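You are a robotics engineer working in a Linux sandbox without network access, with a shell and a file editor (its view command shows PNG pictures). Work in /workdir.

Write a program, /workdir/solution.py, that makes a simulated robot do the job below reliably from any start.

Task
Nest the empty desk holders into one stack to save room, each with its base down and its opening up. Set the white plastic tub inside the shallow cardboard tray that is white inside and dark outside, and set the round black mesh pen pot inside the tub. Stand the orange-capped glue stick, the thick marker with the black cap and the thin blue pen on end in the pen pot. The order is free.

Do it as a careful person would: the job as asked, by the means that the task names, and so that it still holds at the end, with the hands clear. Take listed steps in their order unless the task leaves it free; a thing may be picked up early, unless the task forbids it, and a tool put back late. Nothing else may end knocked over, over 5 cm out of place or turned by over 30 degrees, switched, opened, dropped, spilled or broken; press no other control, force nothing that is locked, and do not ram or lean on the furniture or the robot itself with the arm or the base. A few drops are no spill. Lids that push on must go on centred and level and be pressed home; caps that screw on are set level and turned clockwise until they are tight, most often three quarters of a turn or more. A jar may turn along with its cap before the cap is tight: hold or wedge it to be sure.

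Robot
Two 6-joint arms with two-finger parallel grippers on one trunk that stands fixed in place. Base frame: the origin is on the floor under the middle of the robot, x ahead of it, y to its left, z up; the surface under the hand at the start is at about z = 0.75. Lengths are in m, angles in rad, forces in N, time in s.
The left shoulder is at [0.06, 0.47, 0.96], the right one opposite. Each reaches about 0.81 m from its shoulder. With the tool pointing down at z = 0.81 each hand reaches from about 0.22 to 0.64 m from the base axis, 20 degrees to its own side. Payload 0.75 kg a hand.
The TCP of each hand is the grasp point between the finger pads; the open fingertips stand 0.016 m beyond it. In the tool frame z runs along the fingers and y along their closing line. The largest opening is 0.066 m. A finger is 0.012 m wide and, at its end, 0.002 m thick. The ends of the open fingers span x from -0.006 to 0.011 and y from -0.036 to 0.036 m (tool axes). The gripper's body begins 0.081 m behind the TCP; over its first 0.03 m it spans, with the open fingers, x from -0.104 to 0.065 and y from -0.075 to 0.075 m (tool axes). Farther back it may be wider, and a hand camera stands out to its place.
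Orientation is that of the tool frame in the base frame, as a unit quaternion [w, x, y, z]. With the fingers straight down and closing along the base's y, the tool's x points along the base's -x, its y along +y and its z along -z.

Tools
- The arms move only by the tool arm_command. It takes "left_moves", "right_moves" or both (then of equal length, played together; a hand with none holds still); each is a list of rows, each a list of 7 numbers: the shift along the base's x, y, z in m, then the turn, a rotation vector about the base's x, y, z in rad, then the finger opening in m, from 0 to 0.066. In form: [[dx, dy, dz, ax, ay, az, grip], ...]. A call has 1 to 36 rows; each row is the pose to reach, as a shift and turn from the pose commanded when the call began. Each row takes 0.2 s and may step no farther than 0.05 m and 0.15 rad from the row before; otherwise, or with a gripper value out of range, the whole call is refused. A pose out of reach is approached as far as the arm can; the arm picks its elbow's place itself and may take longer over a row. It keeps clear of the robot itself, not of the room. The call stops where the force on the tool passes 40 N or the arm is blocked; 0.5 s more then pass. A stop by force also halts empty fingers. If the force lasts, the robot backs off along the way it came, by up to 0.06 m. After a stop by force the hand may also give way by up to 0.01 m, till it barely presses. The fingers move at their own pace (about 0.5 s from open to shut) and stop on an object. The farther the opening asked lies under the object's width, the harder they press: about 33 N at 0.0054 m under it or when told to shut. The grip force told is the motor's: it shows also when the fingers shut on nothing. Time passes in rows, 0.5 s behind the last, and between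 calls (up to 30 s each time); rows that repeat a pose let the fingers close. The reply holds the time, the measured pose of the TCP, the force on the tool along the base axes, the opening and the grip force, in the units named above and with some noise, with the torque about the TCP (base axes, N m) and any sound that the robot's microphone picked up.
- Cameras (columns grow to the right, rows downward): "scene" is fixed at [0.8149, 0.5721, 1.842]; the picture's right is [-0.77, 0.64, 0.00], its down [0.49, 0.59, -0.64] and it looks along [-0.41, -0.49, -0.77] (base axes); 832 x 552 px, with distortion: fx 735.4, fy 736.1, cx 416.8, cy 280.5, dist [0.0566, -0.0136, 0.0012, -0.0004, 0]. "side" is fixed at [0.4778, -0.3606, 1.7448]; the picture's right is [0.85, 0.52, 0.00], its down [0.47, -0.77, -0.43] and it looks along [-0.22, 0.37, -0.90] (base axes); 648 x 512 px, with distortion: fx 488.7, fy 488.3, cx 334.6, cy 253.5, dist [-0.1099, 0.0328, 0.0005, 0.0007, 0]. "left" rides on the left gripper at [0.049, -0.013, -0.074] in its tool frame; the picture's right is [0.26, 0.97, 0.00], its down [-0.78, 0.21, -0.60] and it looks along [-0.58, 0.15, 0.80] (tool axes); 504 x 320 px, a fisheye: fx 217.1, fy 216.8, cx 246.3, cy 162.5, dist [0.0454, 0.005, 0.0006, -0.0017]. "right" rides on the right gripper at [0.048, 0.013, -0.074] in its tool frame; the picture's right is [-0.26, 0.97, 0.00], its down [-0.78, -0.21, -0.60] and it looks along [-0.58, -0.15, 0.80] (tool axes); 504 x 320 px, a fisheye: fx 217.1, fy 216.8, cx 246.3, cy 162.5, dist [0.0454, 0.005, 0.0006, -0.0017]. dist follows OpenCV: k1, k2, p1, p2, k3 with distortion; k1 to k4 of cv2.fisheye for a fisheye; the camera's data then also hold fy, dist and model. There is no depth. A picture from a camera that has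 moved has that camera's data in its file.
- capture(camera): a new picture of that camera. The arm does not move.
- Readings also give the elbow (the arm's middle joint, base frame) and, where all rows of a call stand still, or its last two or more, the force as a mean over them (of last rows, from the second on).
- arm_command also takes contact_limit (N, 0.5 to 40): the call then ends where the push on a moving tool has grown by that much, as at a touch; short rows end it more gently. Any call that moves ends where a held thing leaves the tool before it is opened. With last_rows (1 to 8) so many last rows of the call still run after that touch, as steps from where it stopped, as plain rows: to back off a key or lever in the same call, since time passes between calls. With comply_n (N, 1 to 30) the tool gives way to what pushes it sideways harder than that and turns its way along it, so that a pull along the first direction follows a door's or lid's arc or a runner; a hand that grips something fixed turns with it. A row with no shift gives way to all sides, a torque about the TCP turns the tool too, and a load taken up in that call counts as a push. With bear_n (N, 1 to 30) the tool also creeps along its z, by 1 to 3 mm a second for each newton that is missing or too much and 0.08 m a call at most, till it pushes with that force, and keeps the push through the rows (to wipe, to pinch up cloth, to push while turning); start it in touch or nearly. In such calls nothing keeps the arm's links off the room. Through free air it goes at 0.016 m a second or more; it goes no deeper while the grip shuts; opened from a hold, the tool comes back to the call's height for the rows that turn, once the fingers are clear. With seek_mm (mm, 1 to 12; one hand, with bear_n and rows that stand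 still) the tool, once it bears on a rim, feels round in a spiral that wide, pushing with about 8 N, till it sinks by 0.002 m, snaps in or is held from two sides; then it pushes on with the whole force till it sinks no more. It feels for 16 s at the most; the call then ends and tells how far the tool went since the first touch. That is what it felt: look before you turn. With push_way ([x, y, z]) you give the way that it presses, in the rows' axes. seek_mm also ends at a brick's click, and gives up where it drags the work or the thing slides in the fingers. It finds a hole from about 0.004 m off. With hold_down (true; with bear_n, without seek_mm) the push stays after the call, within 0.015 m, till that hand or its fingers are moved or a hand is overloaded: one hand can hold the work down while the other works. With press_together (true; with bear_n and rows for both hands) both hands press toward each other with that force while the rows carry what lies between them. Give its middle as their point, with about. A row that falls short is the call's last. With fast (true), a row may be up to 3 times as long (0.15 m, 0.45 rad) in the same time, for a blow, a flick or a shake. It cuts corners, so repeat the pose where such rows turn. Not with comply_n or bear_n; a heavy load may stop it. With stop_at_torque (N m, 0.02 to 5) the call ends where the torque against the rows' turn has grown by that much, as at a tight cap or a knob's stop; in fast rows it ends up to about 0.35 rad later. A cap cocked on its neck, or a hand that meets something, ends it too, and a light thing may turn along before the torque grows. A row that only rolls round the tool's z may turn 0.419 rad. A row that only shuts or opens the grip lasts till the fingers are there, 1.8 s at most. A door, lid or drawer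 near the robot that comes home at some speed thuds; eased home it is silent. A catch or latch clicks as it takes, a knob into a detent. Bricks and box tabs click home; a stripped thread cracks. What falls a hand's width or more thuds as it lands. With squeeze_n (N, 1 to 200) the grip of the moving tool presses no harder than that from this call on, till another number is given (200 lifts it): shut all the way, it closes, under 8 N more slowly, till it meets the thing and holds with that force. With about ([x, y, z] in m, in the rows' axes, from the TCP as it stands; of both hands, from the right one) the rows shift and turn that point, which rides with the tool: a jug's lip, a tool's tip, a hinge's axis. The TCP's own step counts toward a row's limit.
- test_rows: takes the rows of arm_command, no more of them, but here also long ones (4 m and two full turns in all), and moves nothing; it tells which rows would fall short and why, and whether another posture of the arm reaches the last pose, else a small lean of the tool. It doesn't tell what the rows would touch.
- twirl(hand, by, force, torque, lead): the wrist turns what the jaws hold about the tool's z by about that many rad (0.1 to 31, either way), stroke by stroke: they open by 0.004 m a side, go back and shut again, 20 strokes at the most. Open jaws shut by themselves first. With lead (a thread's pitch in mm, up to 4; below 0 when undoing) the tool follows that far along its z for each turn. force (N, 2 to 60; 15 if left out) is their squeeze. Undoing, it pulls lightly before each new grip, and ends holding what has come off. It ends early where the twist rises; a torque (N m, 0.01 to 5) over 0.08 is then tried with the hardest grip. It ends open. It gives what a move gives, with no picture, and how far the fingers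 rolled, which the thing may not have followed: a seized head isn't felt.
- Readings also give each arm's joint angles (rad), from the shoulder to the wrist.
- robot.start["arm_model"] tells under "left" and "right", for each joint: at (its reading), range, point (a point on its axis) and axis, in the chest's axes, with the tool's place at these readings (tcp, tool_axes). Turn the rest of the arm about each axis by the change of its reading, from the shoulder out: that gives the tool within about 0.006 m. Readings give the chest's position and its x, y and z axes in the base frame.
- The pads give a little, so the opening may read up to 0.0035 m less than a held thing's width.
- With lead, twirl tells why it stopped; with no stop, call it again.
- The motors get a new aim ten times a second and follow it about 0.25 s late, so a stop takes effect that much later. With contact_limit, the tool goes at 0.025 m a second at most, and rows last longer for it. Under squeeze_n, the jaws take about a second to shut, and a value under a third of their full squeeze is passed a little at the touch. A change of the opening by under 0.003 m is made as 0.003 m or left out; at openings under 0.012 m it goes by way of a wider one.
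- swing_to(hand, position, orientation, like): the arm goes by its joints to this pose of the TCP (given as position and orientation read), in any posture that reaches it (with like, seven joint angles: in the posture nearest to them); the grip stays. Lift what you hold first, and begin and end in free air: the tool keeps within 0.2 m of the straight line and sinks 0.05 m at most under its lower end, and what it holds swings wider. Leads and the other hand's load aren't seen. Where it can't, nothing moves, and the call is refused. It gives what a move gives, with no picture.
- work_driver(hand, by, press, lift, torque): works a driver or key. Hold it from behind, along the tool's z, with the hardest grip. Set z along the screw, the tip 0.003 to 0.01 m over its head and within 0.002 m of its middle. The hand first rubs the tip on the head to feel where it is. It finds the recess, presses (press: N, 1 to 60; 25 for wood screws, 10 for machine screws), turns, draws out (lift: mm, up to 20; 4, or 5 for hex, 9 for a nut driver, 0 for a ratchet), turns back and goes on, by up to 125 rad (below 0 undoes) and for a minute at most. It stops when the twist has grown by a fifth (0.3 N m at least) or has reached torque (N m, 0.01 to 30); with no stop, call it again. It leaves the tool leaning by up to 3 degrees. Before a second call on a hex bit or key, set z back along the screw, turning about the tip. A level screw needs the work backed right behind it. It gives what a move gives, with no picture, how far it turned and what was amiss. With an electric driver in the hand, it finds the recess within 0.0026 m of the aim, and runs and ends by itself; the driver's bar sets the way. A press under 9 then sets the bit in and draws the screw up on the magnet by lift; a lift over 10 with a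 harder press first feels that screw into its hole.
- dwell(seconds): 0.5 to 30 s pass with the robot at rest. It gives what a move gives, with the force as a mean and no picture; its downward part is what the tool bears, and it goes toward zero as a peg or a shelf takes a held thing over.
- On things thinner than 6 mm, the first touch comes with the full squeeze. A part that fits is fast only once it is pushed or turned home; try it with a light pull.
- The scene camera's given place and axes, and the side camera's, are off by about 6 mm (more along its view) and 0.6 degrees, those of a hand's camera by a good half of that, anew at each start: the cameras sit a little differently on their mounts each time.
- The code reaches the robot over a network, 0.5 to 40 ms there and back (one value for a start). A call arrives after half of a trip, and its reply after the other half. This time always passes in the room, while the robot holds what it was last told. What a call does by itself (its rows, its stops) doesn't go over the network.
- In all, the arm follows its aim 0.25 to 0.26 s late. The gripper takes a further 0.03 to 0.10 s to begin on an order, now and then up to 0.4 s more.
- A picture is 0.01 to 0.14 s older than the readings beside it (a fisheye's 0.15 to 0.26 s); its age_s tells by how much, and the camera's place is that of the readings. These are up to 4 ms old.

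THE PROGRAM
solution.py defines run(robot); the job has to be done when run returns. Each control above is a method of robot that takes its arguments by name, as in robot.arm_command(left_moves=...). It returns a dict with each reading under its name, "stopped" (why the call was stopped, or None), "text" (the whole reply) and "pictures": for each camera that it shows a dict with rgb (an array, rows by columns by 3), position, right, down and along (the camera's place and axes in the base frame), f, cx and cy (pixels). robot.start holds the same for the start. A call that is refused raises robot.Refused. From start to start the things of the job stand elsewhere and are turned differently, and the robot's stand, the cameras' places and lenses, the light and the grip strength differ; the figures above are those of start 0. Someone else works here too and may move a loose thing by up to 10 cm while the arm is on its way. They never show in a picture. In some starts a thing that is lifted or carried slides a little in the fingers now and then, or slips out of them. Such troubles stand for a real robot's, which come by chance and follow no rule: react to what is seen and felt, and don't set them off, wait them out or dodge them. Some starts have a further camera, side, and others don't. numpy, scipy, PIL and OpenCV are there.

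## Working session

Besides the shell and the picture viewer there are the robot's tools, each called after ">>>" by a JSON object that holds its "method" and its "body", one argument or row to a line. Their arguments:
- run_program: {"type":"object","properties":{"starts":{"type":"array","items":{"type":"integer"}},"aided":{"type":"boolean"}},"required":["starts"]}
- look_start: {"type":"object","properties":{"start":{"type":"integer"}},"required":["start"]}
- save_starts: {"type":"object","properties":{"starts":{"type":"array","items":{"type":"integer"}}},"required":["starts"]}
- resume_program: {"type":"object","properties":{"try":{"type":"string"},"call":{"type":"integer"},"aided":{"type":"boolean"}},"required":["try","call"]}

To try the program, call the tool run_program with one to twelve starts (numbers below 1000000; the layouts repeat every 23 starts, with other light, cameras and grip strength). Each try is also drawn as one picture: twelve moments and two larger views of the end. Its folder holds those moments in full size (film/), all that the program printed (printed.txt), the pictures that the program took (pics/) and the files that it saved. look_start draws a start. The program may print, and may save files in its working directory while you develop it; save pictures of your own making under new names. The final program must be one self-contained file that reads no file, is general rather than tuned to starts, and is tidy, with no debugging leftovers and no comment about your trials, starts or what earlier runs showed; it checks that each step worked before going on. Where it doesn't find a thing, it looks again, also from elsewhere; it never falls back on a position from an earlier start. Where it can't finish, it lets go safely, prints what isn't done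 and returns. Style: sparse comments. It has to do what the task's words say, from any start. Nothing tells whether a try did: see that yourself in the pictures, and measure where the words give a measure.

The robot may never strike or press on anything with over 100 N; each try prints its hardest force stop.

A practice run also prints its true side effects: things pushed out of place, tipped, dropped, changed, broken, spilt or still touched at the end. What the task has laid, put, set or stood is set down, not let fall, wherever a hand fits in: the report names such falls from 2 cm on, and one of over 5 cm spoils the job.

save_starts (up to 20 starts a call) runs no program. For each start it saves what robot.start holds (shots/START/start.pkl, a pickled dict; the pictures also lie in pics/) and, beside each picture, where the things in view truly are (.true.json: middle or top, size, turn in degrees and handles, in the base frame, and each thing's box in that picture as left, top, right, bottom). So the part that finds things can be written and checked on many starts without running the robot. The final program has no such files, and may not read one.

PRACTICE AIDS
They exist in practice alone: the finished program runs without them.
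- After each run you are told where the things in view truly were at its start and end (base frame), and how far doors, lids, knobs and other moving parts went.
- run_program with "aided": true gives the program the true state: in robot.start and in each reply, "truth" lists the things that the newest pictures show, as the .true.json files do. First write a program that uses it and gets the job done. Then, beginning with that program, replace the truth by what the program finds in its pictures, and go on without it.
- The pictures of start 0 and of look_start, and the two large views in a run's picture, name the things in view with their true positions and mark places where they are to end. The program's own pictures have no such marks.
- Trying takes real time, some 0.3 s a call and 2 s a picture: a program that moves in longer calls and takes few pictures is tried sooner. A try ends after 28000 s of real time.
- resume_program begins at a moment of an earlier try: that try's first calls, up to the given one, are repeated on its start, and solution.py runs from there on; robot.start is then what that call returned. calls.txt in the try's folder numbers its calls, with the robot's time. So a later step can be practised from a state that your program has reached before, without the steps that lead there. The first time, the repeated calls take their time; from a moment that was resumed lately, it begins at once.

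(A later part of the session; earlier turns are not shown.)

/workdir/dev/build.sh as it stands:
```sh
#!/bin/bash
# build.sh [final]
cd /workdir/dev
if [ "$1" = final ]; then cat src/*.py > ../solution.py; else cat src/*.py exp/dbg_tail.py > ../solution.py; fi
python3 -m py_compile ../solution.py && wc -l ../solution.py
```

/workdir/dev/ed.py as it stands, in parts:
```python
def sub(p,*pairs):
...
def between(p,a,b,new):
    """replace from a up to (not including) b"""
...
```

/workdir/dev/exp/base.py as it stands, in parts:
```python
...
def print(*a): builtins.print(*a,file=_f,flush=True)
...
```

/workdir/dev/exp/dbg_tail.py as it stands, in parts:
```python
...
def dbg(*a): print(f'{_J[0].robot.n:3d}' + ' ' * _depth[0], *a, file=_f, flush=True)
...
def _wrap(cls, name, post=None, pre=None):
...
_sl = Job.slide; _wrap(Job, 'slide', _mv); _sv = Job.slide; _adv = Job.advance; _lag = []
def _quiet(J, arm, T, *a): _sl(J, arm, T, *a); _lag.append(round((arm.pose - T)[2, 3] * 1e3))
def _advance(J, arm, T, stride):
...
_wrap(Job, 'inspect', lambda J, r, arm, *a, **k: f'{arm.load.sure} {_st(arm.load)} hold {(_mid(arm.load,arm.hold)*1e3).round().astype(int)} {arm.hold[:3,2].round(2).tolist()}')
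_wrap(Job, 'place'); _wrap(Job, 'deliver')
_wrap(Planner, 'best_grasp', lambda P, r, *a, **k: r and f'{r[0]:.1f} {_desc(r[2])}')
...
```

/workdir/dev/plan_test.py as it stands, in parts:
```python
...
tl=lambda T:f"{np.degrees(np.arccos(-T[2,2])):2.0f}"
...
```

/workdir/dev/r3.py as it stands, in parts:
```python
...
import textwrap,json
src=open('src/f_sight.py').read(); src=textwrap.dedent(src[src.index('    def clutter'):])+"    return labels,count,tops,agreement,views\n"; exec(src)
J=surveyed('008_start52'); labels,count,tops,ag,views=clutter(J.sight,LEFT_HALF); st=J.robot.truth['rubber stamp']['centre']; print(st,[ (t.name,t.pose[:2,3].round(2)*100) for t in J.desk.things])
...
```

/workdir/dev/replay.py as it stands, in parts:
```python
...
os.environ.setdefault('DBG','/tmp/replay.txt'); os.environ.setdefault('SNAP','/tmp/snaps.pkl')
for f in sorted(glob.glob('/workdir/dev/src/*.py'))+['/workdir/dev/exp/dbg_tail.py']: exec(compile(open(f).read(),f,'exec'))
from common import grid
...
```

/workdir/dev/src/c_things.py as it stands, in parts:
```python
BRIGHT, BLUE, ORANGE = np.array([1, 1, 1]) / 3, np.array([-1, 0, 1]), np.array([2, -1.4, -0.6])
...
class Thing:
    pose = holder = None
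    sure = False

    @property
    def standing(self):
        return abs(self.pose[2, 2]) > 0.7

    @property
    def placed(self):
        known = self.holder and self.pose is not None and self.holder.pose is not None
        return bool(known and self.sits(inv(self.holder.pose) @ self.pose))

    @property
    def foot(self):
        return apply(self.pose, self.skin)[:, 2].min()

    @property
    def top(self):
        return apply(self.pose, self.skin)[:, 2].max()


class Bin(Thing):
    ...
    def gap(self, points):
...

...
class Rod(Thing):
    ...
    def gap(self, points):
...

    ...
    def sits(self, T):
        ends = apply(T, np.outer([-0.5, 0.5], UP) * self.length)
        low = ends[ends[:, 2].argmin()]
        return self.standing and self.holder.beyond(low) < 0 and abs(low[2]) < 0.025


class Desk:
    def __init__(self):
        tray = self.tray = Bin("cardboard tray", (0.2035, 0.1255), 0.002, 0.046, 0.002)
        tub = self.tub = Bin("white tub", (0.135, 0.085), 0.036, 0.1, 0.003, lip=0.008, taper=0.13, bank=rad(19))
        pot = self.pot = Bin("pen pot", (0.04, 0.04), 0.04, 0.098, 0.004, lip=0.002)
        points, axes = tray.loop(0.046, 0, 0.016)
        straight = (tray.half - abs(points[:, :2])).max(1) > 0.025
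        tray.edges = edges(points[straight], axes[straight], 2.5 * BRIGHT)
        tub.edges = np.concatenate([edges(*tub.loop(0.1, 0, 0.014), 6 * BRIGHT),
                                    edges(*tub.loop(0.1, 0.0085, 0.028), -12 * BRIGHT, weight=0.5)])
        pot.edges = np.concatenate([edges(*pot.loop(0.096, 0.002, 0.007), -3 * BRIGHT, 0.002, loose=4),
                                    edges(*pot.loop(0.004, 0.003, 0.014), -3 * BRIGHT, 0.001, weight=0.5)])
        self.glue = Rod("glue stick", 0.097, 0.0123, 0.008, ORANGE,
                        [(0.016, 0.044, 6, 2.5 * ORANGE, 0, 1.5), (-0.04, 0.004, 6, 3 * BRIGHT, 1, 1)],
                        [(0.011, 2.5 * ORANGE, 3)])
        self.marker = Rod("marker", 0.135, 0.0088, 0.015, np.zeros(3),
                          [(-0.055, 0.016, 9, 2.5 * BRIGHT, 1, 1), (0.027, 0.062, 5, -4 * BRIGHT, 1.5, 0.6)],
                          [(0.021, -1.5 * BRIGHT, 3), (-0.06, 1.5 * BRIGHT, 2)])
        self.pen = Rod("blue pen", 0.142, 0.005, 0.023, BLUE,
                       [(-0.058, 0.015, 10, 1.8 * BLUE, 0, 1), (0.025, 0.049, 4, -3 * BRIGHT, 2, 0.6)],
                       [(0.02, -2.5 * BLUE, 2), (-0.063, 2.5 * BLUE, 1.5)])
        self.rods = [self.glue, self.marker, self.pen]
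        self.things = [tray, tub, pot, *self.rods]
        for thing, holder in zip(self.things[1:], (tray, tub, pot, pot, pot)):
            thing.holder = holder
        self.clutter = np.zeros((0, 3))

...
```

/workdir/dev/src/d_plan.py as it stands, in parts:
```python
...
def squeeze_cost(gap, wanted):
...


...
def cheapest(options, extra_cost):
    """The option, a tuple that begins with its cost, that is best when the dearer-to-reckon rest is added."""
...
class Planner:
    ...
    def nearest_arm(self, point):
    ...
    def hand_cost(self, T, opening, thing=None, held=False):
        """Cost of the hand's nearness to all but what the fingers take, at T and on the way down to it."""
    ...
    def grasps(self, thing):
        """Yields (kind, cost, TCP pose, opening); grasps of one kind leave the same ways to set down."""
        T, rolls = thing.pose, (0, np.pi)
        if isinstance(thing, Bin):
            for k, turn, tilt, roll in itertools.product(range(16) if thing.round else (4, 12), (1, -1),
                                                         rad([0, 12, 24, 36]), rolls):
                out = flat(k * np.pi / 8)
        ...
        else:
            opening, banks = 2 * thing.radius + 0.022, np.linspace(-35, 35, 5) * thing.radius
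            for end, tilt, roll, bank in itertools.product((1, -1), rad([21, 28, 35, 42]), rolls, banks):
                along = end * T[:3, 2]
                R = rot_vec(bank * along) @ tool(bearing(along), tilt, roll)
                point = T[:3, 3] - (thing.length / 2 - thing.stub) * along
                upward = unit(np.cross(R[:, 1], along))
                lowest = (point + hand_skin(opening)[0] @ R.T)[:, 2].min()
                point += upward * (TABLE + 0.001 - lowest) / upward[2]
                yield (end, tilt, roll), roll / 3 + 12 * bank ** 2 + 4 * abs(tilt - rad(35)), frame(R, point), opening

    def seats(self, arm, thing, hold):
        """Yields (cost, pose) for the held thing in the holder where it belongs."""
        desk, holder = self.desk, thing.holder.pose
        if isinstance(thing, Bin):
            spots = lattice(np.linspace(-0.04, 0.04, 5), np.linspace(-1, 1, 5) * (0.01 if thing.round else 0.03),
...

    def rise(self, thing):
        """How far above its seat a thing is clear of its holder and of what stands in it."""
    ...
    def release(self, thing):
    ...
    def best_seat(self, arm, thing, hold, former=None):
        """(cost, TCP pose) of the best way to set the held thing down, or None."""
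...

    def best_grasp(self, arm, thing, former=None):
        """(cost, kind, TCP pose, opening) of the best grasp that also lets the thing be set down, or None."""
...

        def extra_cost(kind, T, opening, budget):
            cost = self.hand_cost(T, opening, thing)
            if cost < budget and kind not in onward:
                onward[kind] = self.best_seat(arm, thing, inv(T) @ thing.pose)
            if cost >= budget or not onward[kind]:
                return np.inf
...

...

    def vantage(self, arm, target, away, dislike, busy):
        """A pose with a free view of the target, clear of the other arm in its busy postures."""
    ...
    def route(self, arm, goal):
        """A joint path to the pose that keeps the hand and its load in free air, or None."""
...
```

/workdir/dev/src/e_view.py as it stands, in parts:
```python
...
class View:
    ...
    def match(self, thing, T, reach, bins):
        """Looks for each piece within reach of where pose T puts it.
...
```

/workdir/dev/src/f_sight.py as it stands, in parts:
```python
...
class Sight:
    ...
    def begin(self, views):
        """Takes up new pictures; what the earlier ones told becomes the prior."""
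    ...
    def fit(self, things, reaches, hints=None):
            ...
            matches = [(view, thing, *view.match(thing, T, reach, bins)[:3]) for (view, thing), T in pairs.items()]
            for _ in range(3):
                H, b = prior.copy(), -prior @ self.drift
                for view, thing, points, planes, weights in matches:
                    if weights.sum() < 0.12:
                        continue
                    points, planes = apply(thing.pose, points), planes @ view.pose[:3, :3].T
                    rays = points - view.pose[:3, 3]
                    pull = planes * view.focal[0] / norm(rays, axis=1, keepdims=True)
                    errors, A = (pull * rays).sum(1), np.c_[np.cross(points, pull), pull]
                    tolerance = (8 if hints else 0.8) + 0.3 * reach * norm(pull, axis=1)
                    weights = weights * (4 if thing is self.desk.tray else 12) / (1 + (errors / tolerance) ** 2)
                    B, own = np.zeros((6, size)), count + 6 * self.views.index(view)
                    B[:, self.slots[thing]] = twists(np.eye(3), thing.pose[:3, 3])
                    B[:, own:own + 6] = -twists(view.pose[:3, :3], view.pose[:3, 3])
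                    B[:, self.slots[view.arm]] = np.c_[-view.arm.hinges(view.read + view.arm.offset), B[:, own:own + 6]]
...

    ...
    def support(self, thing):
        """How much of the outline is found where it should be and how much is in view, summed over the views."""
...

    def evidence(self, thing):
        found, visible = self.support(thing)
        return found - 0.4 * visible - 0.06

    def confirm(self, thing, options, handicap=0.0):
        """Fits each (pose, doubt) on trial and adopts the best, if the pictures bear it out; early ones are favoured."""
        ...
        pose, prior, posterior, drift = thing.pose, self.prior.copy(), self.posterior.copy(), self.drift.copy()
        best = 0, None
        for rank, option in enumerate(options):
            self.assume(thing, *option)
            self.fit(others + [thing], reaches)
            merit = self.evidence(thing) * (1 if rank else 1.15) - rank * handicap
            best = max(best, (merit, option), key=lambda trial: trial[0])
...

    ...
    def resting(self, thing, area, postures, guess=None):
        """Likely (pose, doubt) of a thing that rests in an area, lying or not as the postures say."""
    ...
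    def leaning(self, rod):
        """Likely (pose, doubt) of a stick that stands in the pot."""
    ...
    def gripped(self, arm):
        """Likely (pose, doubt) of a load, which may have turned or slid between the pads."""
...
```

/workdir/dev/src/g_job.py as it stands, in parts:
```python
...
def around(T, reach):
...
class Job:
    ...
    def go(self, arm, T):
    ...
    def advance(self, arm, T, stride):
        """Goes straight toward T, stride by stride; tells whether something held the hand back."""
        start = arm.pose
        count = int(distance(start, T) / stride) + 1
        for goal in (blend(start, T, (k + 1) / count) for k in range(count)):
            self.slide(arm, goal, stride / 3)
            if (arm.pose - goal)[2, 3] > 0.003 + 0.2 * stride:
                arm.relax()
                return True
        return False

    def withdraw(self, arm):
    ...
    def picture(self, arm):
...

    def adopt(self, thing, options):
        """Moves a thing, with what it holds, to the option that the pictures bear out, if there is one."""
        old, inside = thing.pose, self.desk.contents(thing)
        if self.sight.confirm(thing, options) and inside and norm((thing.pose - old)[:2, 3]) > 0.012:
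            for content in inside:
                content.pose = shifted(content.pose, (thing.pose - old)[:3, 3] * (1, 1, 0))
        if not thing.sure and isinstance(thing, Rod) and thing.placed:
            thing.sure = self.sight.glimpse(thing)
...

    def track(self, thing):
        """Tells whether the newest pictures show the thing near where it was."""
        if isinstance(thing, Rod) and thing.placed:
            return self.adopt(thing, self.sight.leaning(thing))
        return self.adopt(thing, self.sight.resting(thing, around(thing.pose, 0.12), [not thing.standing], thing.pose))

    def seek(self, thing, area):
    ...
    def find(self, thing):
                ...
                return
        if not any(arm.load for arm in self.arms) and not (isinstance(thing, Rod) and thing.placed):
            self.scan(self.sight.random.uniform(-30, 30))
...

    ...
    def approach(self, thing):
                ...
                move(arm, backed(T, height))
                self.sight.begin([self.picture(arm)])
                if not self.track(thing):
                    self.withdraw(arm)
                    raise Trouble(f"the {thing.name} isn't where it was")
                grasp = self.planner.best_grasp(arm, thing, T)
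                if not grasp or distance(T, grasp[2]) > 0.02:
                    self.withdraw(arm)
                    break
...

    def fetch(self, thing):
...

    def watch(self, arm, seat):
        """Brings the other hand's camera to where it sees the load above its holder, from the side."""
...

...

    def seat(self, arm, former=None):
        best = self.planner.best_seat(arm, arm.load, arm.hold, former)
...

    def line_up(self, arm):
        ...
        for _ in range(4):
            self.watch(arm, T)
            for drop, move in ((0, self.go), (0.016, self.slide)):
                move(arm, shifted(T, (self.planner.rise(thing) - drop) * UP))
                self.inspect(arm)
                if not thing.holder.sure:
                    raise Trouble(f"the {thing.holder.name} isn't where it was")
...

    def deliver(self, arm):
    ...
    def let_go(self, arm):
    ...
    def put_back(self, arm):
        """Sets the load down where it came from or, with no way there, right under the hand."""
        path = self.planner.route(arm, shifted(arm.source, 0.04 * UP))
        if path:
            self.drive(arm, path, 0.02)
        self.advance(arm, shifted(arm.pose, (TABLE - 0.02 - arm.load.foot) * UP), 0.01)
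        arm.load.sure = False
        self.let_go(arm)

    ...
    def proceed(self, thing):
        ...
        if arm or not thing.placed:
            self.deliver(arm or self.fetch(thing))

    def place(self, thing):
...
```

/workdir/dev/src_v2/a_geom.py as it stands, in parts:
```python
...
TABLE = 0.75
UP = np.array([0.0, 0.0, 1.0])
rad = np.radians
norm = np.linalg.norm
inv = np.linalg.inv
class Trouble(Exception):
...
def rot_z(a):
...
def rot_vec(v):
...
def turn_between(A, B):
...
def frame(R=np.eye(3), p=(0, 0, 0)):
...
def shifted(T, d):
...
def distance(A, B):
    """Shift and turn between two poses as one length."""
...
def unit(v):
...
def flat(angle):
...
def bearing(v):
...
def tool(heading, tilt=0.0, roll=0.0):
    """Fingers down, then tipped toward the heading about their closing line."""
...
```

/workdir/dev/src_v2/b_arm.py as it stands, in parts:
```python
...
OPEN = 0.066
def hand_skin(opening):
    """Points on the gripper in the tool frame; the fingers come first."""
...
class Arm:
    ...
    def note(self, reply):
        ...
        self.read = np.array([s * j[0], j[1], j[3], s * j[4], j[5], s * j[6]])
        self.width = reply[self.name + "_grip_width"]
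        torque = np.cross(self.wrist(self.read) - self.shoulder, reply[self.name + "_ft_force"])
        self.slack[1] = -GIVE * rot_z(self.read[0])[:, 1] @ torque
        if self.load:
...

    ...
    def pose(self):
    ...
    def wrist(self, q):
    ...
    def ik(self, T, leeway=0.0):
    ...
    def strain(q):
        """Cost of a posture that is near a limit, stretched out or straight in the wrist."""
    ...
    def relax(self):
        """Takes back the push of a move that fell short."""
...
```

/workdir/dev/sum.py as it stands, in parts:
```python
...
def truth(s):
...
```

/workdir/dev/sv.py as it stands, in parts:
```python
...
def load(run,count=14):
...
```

View /workdir/view/a.png

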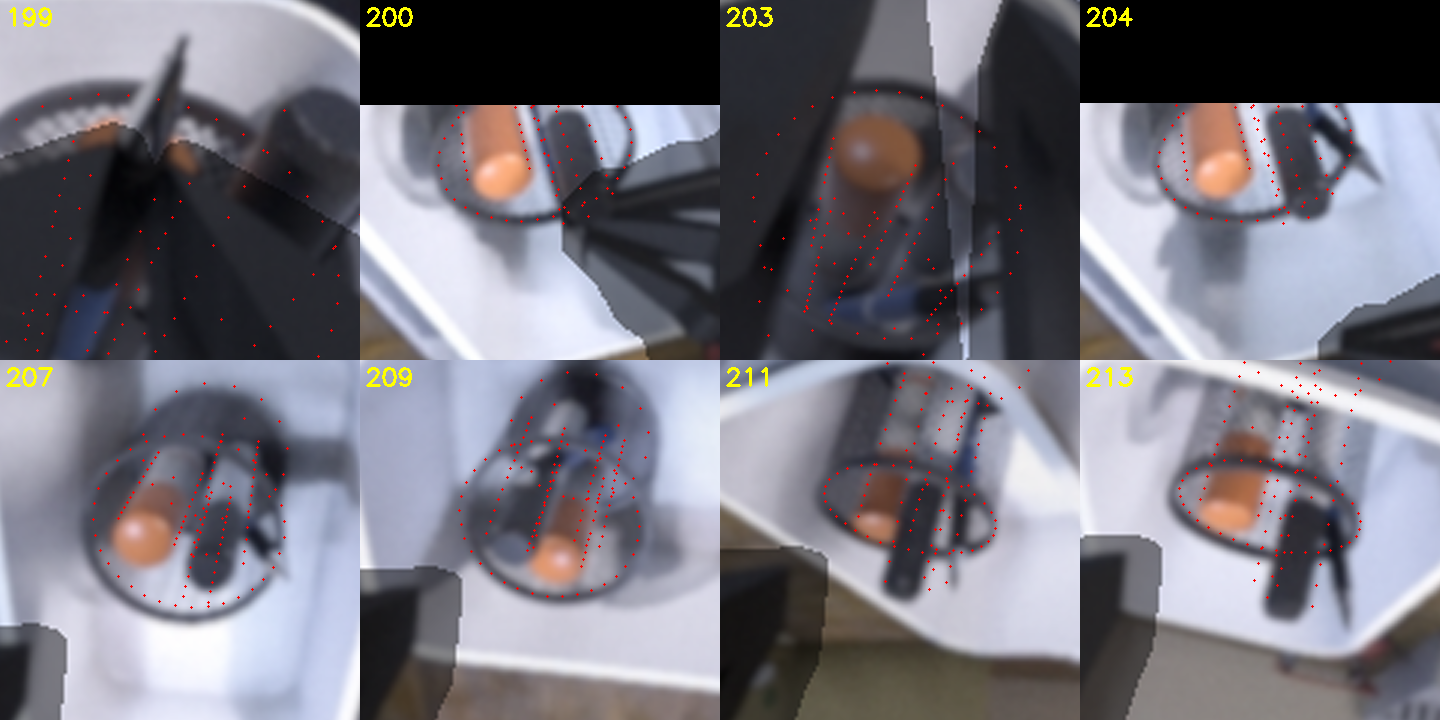

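```bash
cd /workdir/dev; cat > lagf.py <<'EOF'
import pickle,sys,re,glob,numpy as np
free=[];last=[];prev=[]
for d in sum([sorted(glob.glob(f'/workdir/runs/{p}*')) for p in sys.argv[1:]],[]):
    L=pickle.load(open(d+'/log.pkl','rb'))
    for l in open(d+'/dbg.txt'):
        m=re.match(r'\s*(\d+)\s+advance (\w) .*lag\[(.*)\]',l)
        if not m: continue
        n=int(m[1]); a='left' if m[2]=='l' else 'right'; lag=eval('['+m[3]+']'); t='TOUCH' in l; k0=n-len(lag)-t
        F=[L[k][2][a+'_ft_force'][2] for k in range(k0,k0+len(lag)+1)]; q2=L[n][2][a+'_joint angles'][3]
        for i,g in enumerate(lag):
            row=(g,F[i+1],F[i+1]-F[i],q2,i,int(d[-2:]),n)
            (last if t and i==len(lag)-1 else prev if t and i==len(lag)-2 else free).append(row)
np.set_printoptions(precision=1,suppress=True,linewidth=200)
for name,r in(('free',free),('prev',prev),('last',last)):
    r=np.array(r); print(name,len(r)); [print('  ',c,np.percentile(r[:,i],[0,2,10,50,90,98,100])) for i,c in enumerate(('lag','F','dF'))]
r=np.array(free+prev); print(r[r[:,1]>11])
r=np.array(last); print(r[np.argsort(r[:,1])][:8])
EOF
python3 lagf.py 012 011
```

```text
free 458
   lag [-5. -3. -2.  0.  2.  4.  5.]
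   F [2.8 3.6 4.5 5.7 7.  7.8 8.5]
   dF [-3.2 -2.2 -1.2  0.1  2.   9.7 13.6]
prev 77
   lag [-2.  -1.   0.   2.   4.4  5.5  6. ]
   F [ 2.5  4.3  4.8  6.7 11.7 16.3 25. ]
   dF [-3.4 -1.8 -1.1  1.7  6.2 10.8 18.7]
last 84
   lag [ 4.   5.   6.   8.5 11.  14.3 15. ]
   F [ 4.7  6.4  8.  11.9 20.5 28.3 32.2]
   dF [-8.  -3.3  0.6  5.1 10.7 16.1 22.4]
[[  4.   12.7   8.1   1.4   1.   75.   56. ]
 [  4.   11.1   5.9   1.5   1.   78.   57. ]
 [  2.   12.7   6.2   2.3   3.   70.  115. ]
 [  3.   11.3   5.7   2.3   0.   70.  190. ]
 [  5.   12.6   8.3   1.2   1.   71.   57. ]
 [  6.   12.3   6.3   1.9   4.   71.  153. ]
 [  6.   16.3  10.3   1.9   2.   71.  210. ]
 [  4.   25.   18.7   2.4   1.   71.  248. ]
 [  4.   16.4  11.3   2.    2.   73.  179. ]
 [  4.   13.2  10.1   1.5   2.   73.  204. ]]
[[ 10.    4.7  -8.    1.4   2.   75.   56. ]
 [  5.    6.3   0.1   1.7   1.   77.  137. ]
 [  5.    6.5   2.    1.3   1.   76.  119. ]
 [  4.    6.9   1.8   1.3   1.   78.  121. ]
 [  6.    7.    1.3   1.7   1.   76.   56. ]
 [  6.    7.4   3.1   1.4   1.   75.  119. ]
 [  6.    7.4  -1.2   1.3   1.   74.   55. ]
 [  7.    7.8   2.2   1.1   1.   74.   86. ]]
```

```bash
cd /workdir/dev; cat > /tmp/e.py <<'EOF'
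import sys; sys.path.insert(0,'/workdir/dev')
from ed import *
sub('b_arm.py',
'''        self.width = reply[self.name + "_grip_width"]
        torque = np.cross(self.wrist(self.read) - self.shoulder, reply[self.name + "_ft_force"])
''','''        self.width, self.force = reply[self.name + "_grip_width"], reply[self.name + "_ft_force"]
        torque = np.cross(self.wrist(self.read) - self.shoulder, self.force)
''')
sub('c_things.py','(0.027, 0.062, 5, -4 * BRIGHT, 1.5, 0.6)','(0.027, 0.062, 5, -4 * BRIGHT, 4, 0.6)',
'''        return self.standing and self.holder''','''        return self.standing and self.holder''')
sub('f_sight.py',
'''    def evidence(self, thing):
        found, visible = self.support(thing)
        return found - 0.4 * visible - 0.06
''','''    def evidence(self, thing, bar=0.4):
        found, visible = self.support(thing)
        return found - bar * visible - 0.06
''',
'''        best = 0, None
        for rank''','''        best, bar = (0, None), 0.25 if thing.potted else 0.4
        for rank''',
'self.evidence(thing) * (1 if rank','self.evidence(thing, bar) * (1 if rank',
'- rank * handicap','- min(rank, 2) * handicap')
sub('c_things.py','''    @property
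    def foot(self):''','''    @property
    def potted(self):
        return isinstance(self, Rod) and self.placed

    @property
    def foot(self):''')
between('d_plan.py','''        else:
            opening, banks''','    def seats(self','''        else:
            opening, banks = 2 * thing.radius + 0.022, np.linspace(-35, 35, 5) * thing.radius
            holds = [(True, thing.length / 2 - thing.stub, tilt) for tilt in rad([21, 28, 35, 42])]
            holds += [(False, back, tilt) for back in (-0.025, 0, 0.025) for tilt in rad([0, 18])]
            for end, (direct, back, tilt), roll, bank in itertools.product((1, -1), holds, rolls, banks):
                along = end * T[:3, 2]
                R = rot_vec(bank * along) @ tool(bearing(along), tilt, roll)
                point, upward = T[:3, 3] - back * along, unit(np.cross(R[:, 1], along))
                lowest = (point + hand_skin(opening)[0] @ R.T)[:, 2].min()
                point += upward * (TABLE + 0.001 - lowest) / upward[2]
                cost = roll / 3 + 12 * bank ** 2 + (4 * abs(tilt - rad(35)) if direct else 4 + tilt + 20 * abs(back))
                yield (end, tilt, roll) if direct else None, cost, frame(R, point), opening

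''')
sub('d_plan.py',
'''        """Yields (kind, cost, TCP pose, opening); grasps of one kind leave the same ways to set down."""''',
'''        """Yields (kind, cost, TCP pose, opening).

        Grasps of one kind leave the same ways into the holder; those of no kind only serve to move a stick aside.
        """''',
'''    def best_grasp(self''','''    def best_rest(self, arm, rod, hold, grasp):
        """(cost, TCP pose) that lays a stick on the open desk, in line with the arm, or None."""
        options, lying = [], grasp @ hold
        for x, y, turn, end in itertools.product((0.38, 0.43, 0.48), (0.23, 0.27, 0.31), rad([-20, 0, 20]), (1, -1)):
            spot = np.array([x, y * arm.side, lying[2, 3]])
            along = flat(bearing(spot - arm.shoulder) + turn)
            T = frame(rot_z(bearing(along) - bearing(end * lying[:3, 2])) @ lying[:3, :3], spot) @ inv(hold)
            q, lane = arm.ik(T), spot + np.outer(np.linspace(-0.11, 0.07, 10), along)
            if q is not None:
                cost = squeeze_cost(self.desk.gap(lane, [rod]).min(), 0.07) + arm.strain(q) + abs(turn) + 6 * abs(x - 0.43)
                options.append((cost + 0.2 * norm(turn_between(grasp, T)), T))
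        return cheapest(options, lambda T, _: self.hand_cost(T, self.release(rod), rod, True))

    def best_grasp(self''',
'''            if cost < budget and kind not in onward:
                onward[kind] = self.best_seat(arm, thing, inv(T) @ thing.pose)
''','''            if cost < budget and (kind is None or kind not in onward):
                hold = inv(T) @ thing.pose
                onward[kind] = self.best_seat(arm, thing, hold) if kind else self.best_rest(arm, thing, hold, T)
''')
sub('g_job.py',
'''        start = arm.pose
        count = int(distance(start, T) / stride) + 1
''','''        start, drag = arm.pose, arm.force[2] if arm.force[2] > 3 else np.inf
        count = int(distance(start, T) / stride) + 1
''',
'''0.003 + 0.2 * stride:
                arm.relax()
                return True
''','''0.003 + 0.2 * stride or arm.force[2] > drag + 6.5:
                arm.relax()
                return True
            drag = min(drag, max(arm.force[2], 3))
''',
'''    def adopt(self, thing, options):''','''    def adopt(self, thing, options, handicap=0.0):''',
'self.sight.confirm(thing, options) and inside','self.sight.confirm(thing, options, handicap) and inside',
'not thing.sure and isinstance(thing, Rod) and thing.placed','not thing.sure and thing.potted',
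'''        if isinstance(thing, Rod) and thing.placed:
            return self.adopt(thing, self.sight.leaning(thing))
        return self.adopt(thing, self.sight.resting(thing, around(thing.pose, 0.12), [not thing.standing], thing.pose))
''','''        if thing.potted:
            return self.adopt(thing, self.sight.leaning(thing))
        options = self.sight.resting(thing, around(thing.pose, 0.12), [not thing.standing], thing.pose)
        return self.adopt(thing, options, handicap=0.05)
''',
'not (isinstance(thing, Rod) and thing.placed)','not thing.potted',
'''                self.sight.begin([self.picture(arm)])
                if not self.track(thing):
                    self.withdraw(arm)
                    raise Trouble(f"the {thing.name} isn't where it was")
''','''                self.sight.begin([self.picture(arm)])
                before = thing.pose[:3, 3]
                if not self.track(thing) or norm(thing.pose[:3, 3] - before) > 0.025:
                    self.withdraw(arm)
                    self.find(thing)
                    break
''')
between('g_job.py','    def watch(self','    def seat(self','''    def watch(self, arm, seat, across):
        """Brings the other hand's camera to where it sees the load above its holder, square to a direction."""
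        thing = arm.load
        busy = [arm.q, arm.ik(seat), arm.ik(shifted(seat, self.planner.rise(thing) * UP))]
        target = (seat @ arm.hold)[:3, 3] * (1, 1, 0) + (0.88 if isinstance(thing, Rod) else 0.86) * UP

        def dislike(way):
            return 6 * abs(unit(way[:2]) @ unit(across[:2])) ** 2 + 4 * abs(way[2] + 0.65) + self.sight.random.random() / 2

        T = self.planner.vantage(arm.other, target, 0.36 if thing is self.desk.tub else 0.26, dislike, busy)
        arm.other.opening = OPEN
        if T is not None and distance(T, arm.other.pose) > 0.03:
            self.go(arm.other, T)

    def inspect(self, arm, seat=None):
        """Measures where the holder is and how the load sits in the fingers; with a seat, from one more side."""
        thing, views = arm.load, [self.picture(hand) for hand in (arm, arm.other)]
        if seat is not None:
            self.watch(arm, seat, thing.holder.pose[:3, 3] - views[1].pose[:3, 3])
            views.append(self.picture(arm.other))
        self.sight.begin(views)
        self.track(thing.holder)
        if self.sight.confirm(thing, self.sight.gripped(arm), handicap=0.08):
            arm.hold = inv(arm.pose) @ thing.pose

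''')
sub('g_job.py',
'''            self.watch(arm, T)
''','''            self.watch(arm, T, np.cross(T[:3, 1], UP))
''',
'''                self.inspect(arm)
                if not thing.holder.sure''','''                self.inspect(arm, T if isinstance(thing, Rod) else None)
                if not thing.holder.sure''',
'''        """Sets the load down where it came from or, with no way there, right under the hand."""
        path = self.planner.route(arm, shifted(arm.source, 0.04 * UP))
''','''        """Sets the load down where it came from, a lying stick where it is easy to take again."""
        T, lying = arm.source, abs((arm.source @ arm.hold)[2, 2]) < 0.7
        rest = lying and self.planner.best_rest(arm, arm.load, arm.hold, T)
        path = self.planner.route(arm, shifted(rest[1] if rest else T, 0.04 * UP))
''',
'''            self.deliver(arm or self.fetch(thing))
''','''            arm = arm or self.fetch(thing)
            (self.deliver if self.planner.best_seat(arm, thing, arm.hold) else self.put_back)(arm)
''')
sub('/workdir/dev/exp/dbg_tail.py',"_lag.append(round((arm.pose - T)[2, 3] * 1e3))","_lag.append(round((arm.pose - T)[2, 3] * 1e3))",
"_wrap(Job, 'place');","_wrap(Job, 'put_back', None, lambda J, a: '==='); _wrap(Job, 'place');")
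EOF
python3 /tmp/e.py; cat plan_test.py
```

```text
import sys,time,pickle,os
src=''.join(open(f'/workdir/dev/src/{f}.py').read() for f in ('a_geom','b_arm','c_things','d_plan')); exec(src)
from sum import truth
def set_truth(desk,T):
    for th,k in zip(desk.things,['cardboard tray','white tub','pen pot','glue stick','marker pen','pen']):
        t=T[k]; c=np.array(t['centre']); a=rad(t['yaw'])
        if th is desk.tray: th.pose=frame(rot_z(a+np.pi/2),[c[0],c[1],.75])
        elif isinstance(th,Bin): th.pose=frame(rot_z(a),[c[0],c[1],t['foot_top_z'][0]])
        elif th is desk.glue: th.pose=frame(np.eye(3),c)
        else: th.pose=frame(rot_z(a)@rot_y(np.pi/2),c)
    desk.clutter=np.array([[*T['rubber stamp']['centre'][:2],.828]])
class Rb: pass
MOVE=float(os.environ.get('MOVE',0)); rng=np.random.default_rng(int(os.environ.get('SEED',0)))
tl=lambda T:f"{np.degrees(np.arccos(-T[2,2])):2.0f}"
if __name__=='__main__':
  for s in (map(int,sys.argv[1:]) if len(sys.argv)>1 else range(23)):
    T=truth(s)
    if 'cardboard tray' not in T: T=dict(truth(s+23 if s+23<40 else s),**T)
    if 'cardboard tray' not in T: continue
    r=Rb(); r.start=pickle.load(open(f'/workdir/shots/{s}/start.pkl','rb'))
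    desk=Desk(); set_truth(desk,T); arms=Arm(r,'left'),Arm(r,'right'); arms[0].other,arms[1].other=arms[::-1]; P=Planner(desk,arms); out=[]
    for th in desk.things[1:]:
        for _ in range(50*(MOVE>0)):
            M=shifted(th.pose,MOVE*flat(rng.uniform(0,7)))
            if desk.gap(apply(M,th.skin),[th]).min()>.008 and desk.tray.beyond(apply(inv(desk.tray.pose),M[:3,3]))>0: th.pose=M; break
        near=P.nearest_arm(th.pose[:3,3]); O=[]
        for arm in(near,near.other):
            g=None if O and O[0][0]<4 else P.best_grasp(arm,th)
            if g: O.append((g[0]+(arm is not near),arm,*g[2:]))
        if not O: out.append(f'NO {th.name} {th.pose[:2,3].round(2)}'); th.pose=None if isinstance(th,Rod) else th.pose; continue
        c,arm,G,op=min(O,key=lambda o:o[0]); hold=inv(G)@th.pose; c2,Tp=P.best_seat(arm,th,hold)
        out.append(f"{arm.name[0]}{c:4.1f} t{tl(G)} h{P.hand_cost(G,op,th):.0f},{P.hand_cost(Tp,P.release(th),th,True):.0f} q{arm.ik(G)[2]:.1f},{arm.ik(shifted(Tp,P.rise(th)*UP))[2]:.1f}")
        th.pose=Tp@hold
    print(f'{s:2d}',*out,sep='|',flush=True)
```

```bash
cd /workdir/dev; python3 - <<'EOF'
s=open('plan_test.py').read()
a=s.index("        near=P.nearest_arm"); 
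s=s[:a]+'''        txt=''
        for _ in range(3):
            near=P.nearest_arm(th.pose[:3,3]); O=[]
            for arm in(near,near.other):
                g=None if O and O[0][0]<4 else P.best_grasp(arm,th)
                if g: O.append((g[0]+(arm is not near),arm,*g[2:]))
            if not O: txt+=f'NO {th.name} {th.pose[:2,3].round(2)}'; th.pose=None if isinstance(th,Rod) else th.pose; break
            c,arm,G,op=min(O,key=lambda o:o[0]); hold=inv(G)@th.pose; b=P.best_seat(arm,th,hold)
            txt+=f"{arm.name[0]}{c:.1f} t{tl(G)} h{P.hand_cost(G,op,th):.0f}"
            if b: th.pose=b[1]@hold; break
            th.pose=P.best_rest(arm,th,hold,G)[1]@hold; txt+=f' >{(th.pose[:2,3]*100).round().astype(int)} '
        out.append(txt)
    print(f'{s:2d}',*out,sep='|',flush=True)
'''
open('plan_test.py','w').write(s)
EOF
time (python3 plan_test.py $(seq 0 11) > /tmp/a.txt & python3 plan_test.py $(seq 12 22) > /tmp/b.txt; wait); cat /tmp/a.txt /tmp/b.txt
```

```text
 0|r1.6 t19 h0|l1.3 t12 h0|l4.2 t24 h0|l1.7 t35 h0|l2.4 t43 h0
 1|r2.8 t19 h0|l2.6 t24 h0|l4.9 t24 h0|l4.5 t27 h1|l4.7 t 5 h0 >[38 23] l4.3 t 0 h0 >[38 23] l4.3 t 0 h0 >[38 23] 
 2|r1.5 t19 h0|l0.7 t 0 h0|l3.4 t24 h0|l4.6 t27 h0|l0.8 t35 h0
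 3|r0.4 t19 h0|l1.1 t 0 h0|l3.8 t24 h0|l3.3 t23 h0|l0.9 t35 h0
 4|r0.2 t19 h0|l1.1 t12 h0|l4.0 t24 h0|l1.9 t28 h0|l0.8 t35 h0
 5|r0.9 t19 h0|l1.5 t12 h0|l4.2 t24 h0|l1.8 t35 h0|l2.5 t35 h0
 6|r1.1 t19 h0|l1.0 t12 h0|l3.8 t24 h0|l4.9 t 9 h0 >[43 27] l2.0 t36 h0|l3.0 t30 h0
 7|r0.3 t19 h0|l1.0 t12 h0|l3.8 t24 h0|l2.3 t29 h0|l4.6 t 0 h0 >[43 23] l3.0 t43 h0
 8|r0.3 t19 h0|l1.0 t12 h0|l3.7 t24 h0|l6.5 t 9 h0 >[38 23] l2.1 t36 h0|l2.4 t42 h0
 9|r0.3 t19 h0|l0.9 t 0 h0|l4.0 t24 h0|l2.0 t28 h0|l3.9 t23 h0
10|r0.2 t19 h0|l0.9 t12 h0|l3.6 t24 h0|l2.1 t35 h1|l4.3 t 0 h0 >[43 27] l2.7 t36 h0
12|r2.0 t19 h0|l1.7 t24 h0|l3.1 t24 h0|l4.9 t27 h1|l3.6 t35 h0
13|r0.5 t19 h0|l0.4 t 0 h0|l3.3 t 0 h0|l3.7 t21 h1|l4.3 t 5 h0 >[43 31] l4.0 t 0 h0 >[43 31] l4.0 t 0 h0 >[43 31] 
14|r1.2 t19 h0|l1.1 t12 h0|l3.9 t24 h0|l3.7 t27 h0|l1.4 t36 h0
15|r1.1 t19 h0|l1.3 t12 h0|l4.0 t24 h0|l3.2 t35 h2|l2.8 t35 h0
16|r1.0 t19 h0|l1.0 t12 h0|l3.9 t24 h0|l4.7 t 0 h0 >[43 23] l3.1 t39 h0|l0.9 t35 h0
17|r0.3 t19 h0|l0.9 t12 h0|l3.3 t24 h0|l1.9 t28 h0|l2.5 t36 h0
18|r4.4 t19 h0|l5.2 t36 h0|l6.5 t36 h0|l10.2 t27 h7|l2.2 t36 h0
19|r0.4 t19 h0|l1.0 t12 h0|l3.8 t24 h0|l3.1 t23 h0|l1.7 t35 h0
20|r1.0 t19 h0|l1.4 t12 h0|l3.9 t24 h0|l1.4 t35 h0|l2.6 t35 h0
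21|r0.4 t19 h0|l1.0 t12 h0|l3.8 t24 h0|l2.1 t35 h0|l1.7 t42 h0
real	0m51.261s
user	1m35.210s
sys	0m0.123s
```

```bash
cd /workdir/dev; cat > /tmp/e.py <<'EOF'
import sys; sys.path.insert(0,'/workdir/dev')
from ed import *
sub('d_plan.py','if direct else 4 + tilt + 20 * abs(back))','if direct else detour + tilt + 20 * abs(back))',
'''            holds += [(False, back, tilt) for back in (-0.025, 0, 0.025) for tilt in rad([0, 18])]
''','''            holds += [(False, back, tilt) for back in (-0.025, 0, 0.025) for tilt in rad([0, 18])]
            detour = 5.5 + 3 * thing.returns
''')
sub('c_things.py','''    sure = False

''','''    sure = False
    returns = 0  # how often it was put back on the desk

''')
sub('g_job.py','''        arm.load.sure = False
        self.let_go(arm)''','''        arm.load.sure, arm.load.returns = False, arm.load.returns + 1
        self.let_go(arm)''')
sub('/workdir/dev/plan_test.py',"[1]@hold; txt+=","[1]@hold; th.returns+=1; txt+=")
EOF
python3 /tmp/e.py; python3 - <<'EOF'
from sum import truth
T=truth(18)
for k in ['cardboard tray','white tub','pen pot','glue stick','marker pen','pen','rubber stamp']: print(k,T[k]['centre'],T[k]['yaw'])
EOF
python3 plan_test.py 18; ls ../shots/18/pics | head -3
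```

```text
cardboard tray [0.546, -0.075, 0.773] 87.0
white tub [0.444, -0.325, 0.8] 172.0
pen pot [0.283, 0.141, 0.799] -17.0
glue stick [0.511, 0.186, 0.798] -176.0
marker pen [0.616, 0.112, 0.759] 18.0
pen [0.462, 0.243, 0.755] -13.0
rubber stamp [0.546, 0.321, 0.789] -104.0
18|r4.4 t19 h0|l5.2 t36 h0|l6.5 t36 h0|l10.2 t27 h7|l2.2 t36 h0
000_left.json
000_left.png
000_left.true.json
```

```bash
cd /workdir/dev; sed -i 's/for tilt in rad(\[0, 18\])\]/for tilt in rad([0, 18, 36])]/' src/d_plan.py; time (python3 plan_test.py 18 1 6 7 8 13 > /tmp/a.txt & MOVE=0.06 python3 plan_test.py $(seq 0 22) > /tmp/b.txt; wait); cat /tmp/a.txt; echo; grep "NO\|>\|h[3-9]\|h1[0-9]" /tmp/b.txt; ./build.sh
```

```text
18|r4.4 t19 h0|l5.2 t36 h0|l6.5 t36 h0|l10.2 t27 h7|l2.2 t36 h0
 1|r2.8 t19 h0|l2.6 t24 h0|l4.9 t24 h0|l4.5 t27 h1|l5.8 t35 h0
 6|r1.1 t19 h0|l1.0 t12 h0|l3.8 t24 h0|l6.4 t 9 h0 >[43 27] l2.0 t36 h0|l3.0 t30 h0
 7|r0.3 t19 h0|l1.0 t12 h0|l3.8 t24 h0|l2.3 t29 h0|l6.1 t 0 h0 >[43 23] l3.0 t43 h0
 8|r0.3 t19 h0|l1.0 t12 h0|l3.7 t24 h0|l8.0 t 9 h0 >[38 23] l2.1 t36 h0|l2.4 t42 h0
13|r0.5 t19 h0|l0.4 t 0 h0|l3.3 t 0 h0|l3.7 t21 h1|l5.3 t35 h0

 1|r2.8 t19 h0|l2.6 t24 h0|l5.0 t24 h0|NO marker [0.52 0.01]|l1.4 t28 h0
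 5|r1.0 t19 h0|l1.4 t12 h0|l4.2 t24 h0|l15.0 t18 h6 >[48 27] l7.0 t43 h3|l0.8 t35 h0
 6|r1.1 t19 h0|l1.1 t12 h0|l3.8 t24 h0|l3.1 t23 h0|l5.7 t 0 h0 >[43 31] l3.2 t36 h0
 8|r0.4 t19 h0|l1.1 t12 h0|l3.7 t24 h0|l2.8 t23 h0|l5.9 t 0 h0 >[43 23] l3.0 t43 h0
10|r0.2 t19 h0|l1.0 t 0 h0|l3.5 t24 h0|l1.9 t28 h0|l5.9 t 5 h0 >[43 27] l2.8 t36 h0
14|r1.2 t19 h0|l1.1 t12 h0|l3.9 t24 h0|l10.0 t27 h7|l0.9 t35 h0
16|r1.0 t19 h0|l1.0 t12 h0|l3.9 t24 h0|l6.6 t 9 h0 >[43 23] l3.1 t39 h0|l0.7 t35 h0
18|r4.3 t19 h0|r5.1 t24 h0|l6.9 t36 h0|NO marker [0.67 0.08]|l1.5 t36 h0
1497 ../solution.py
real	1m14.134s
user	1m41.889s
sys	0m0.086s
```

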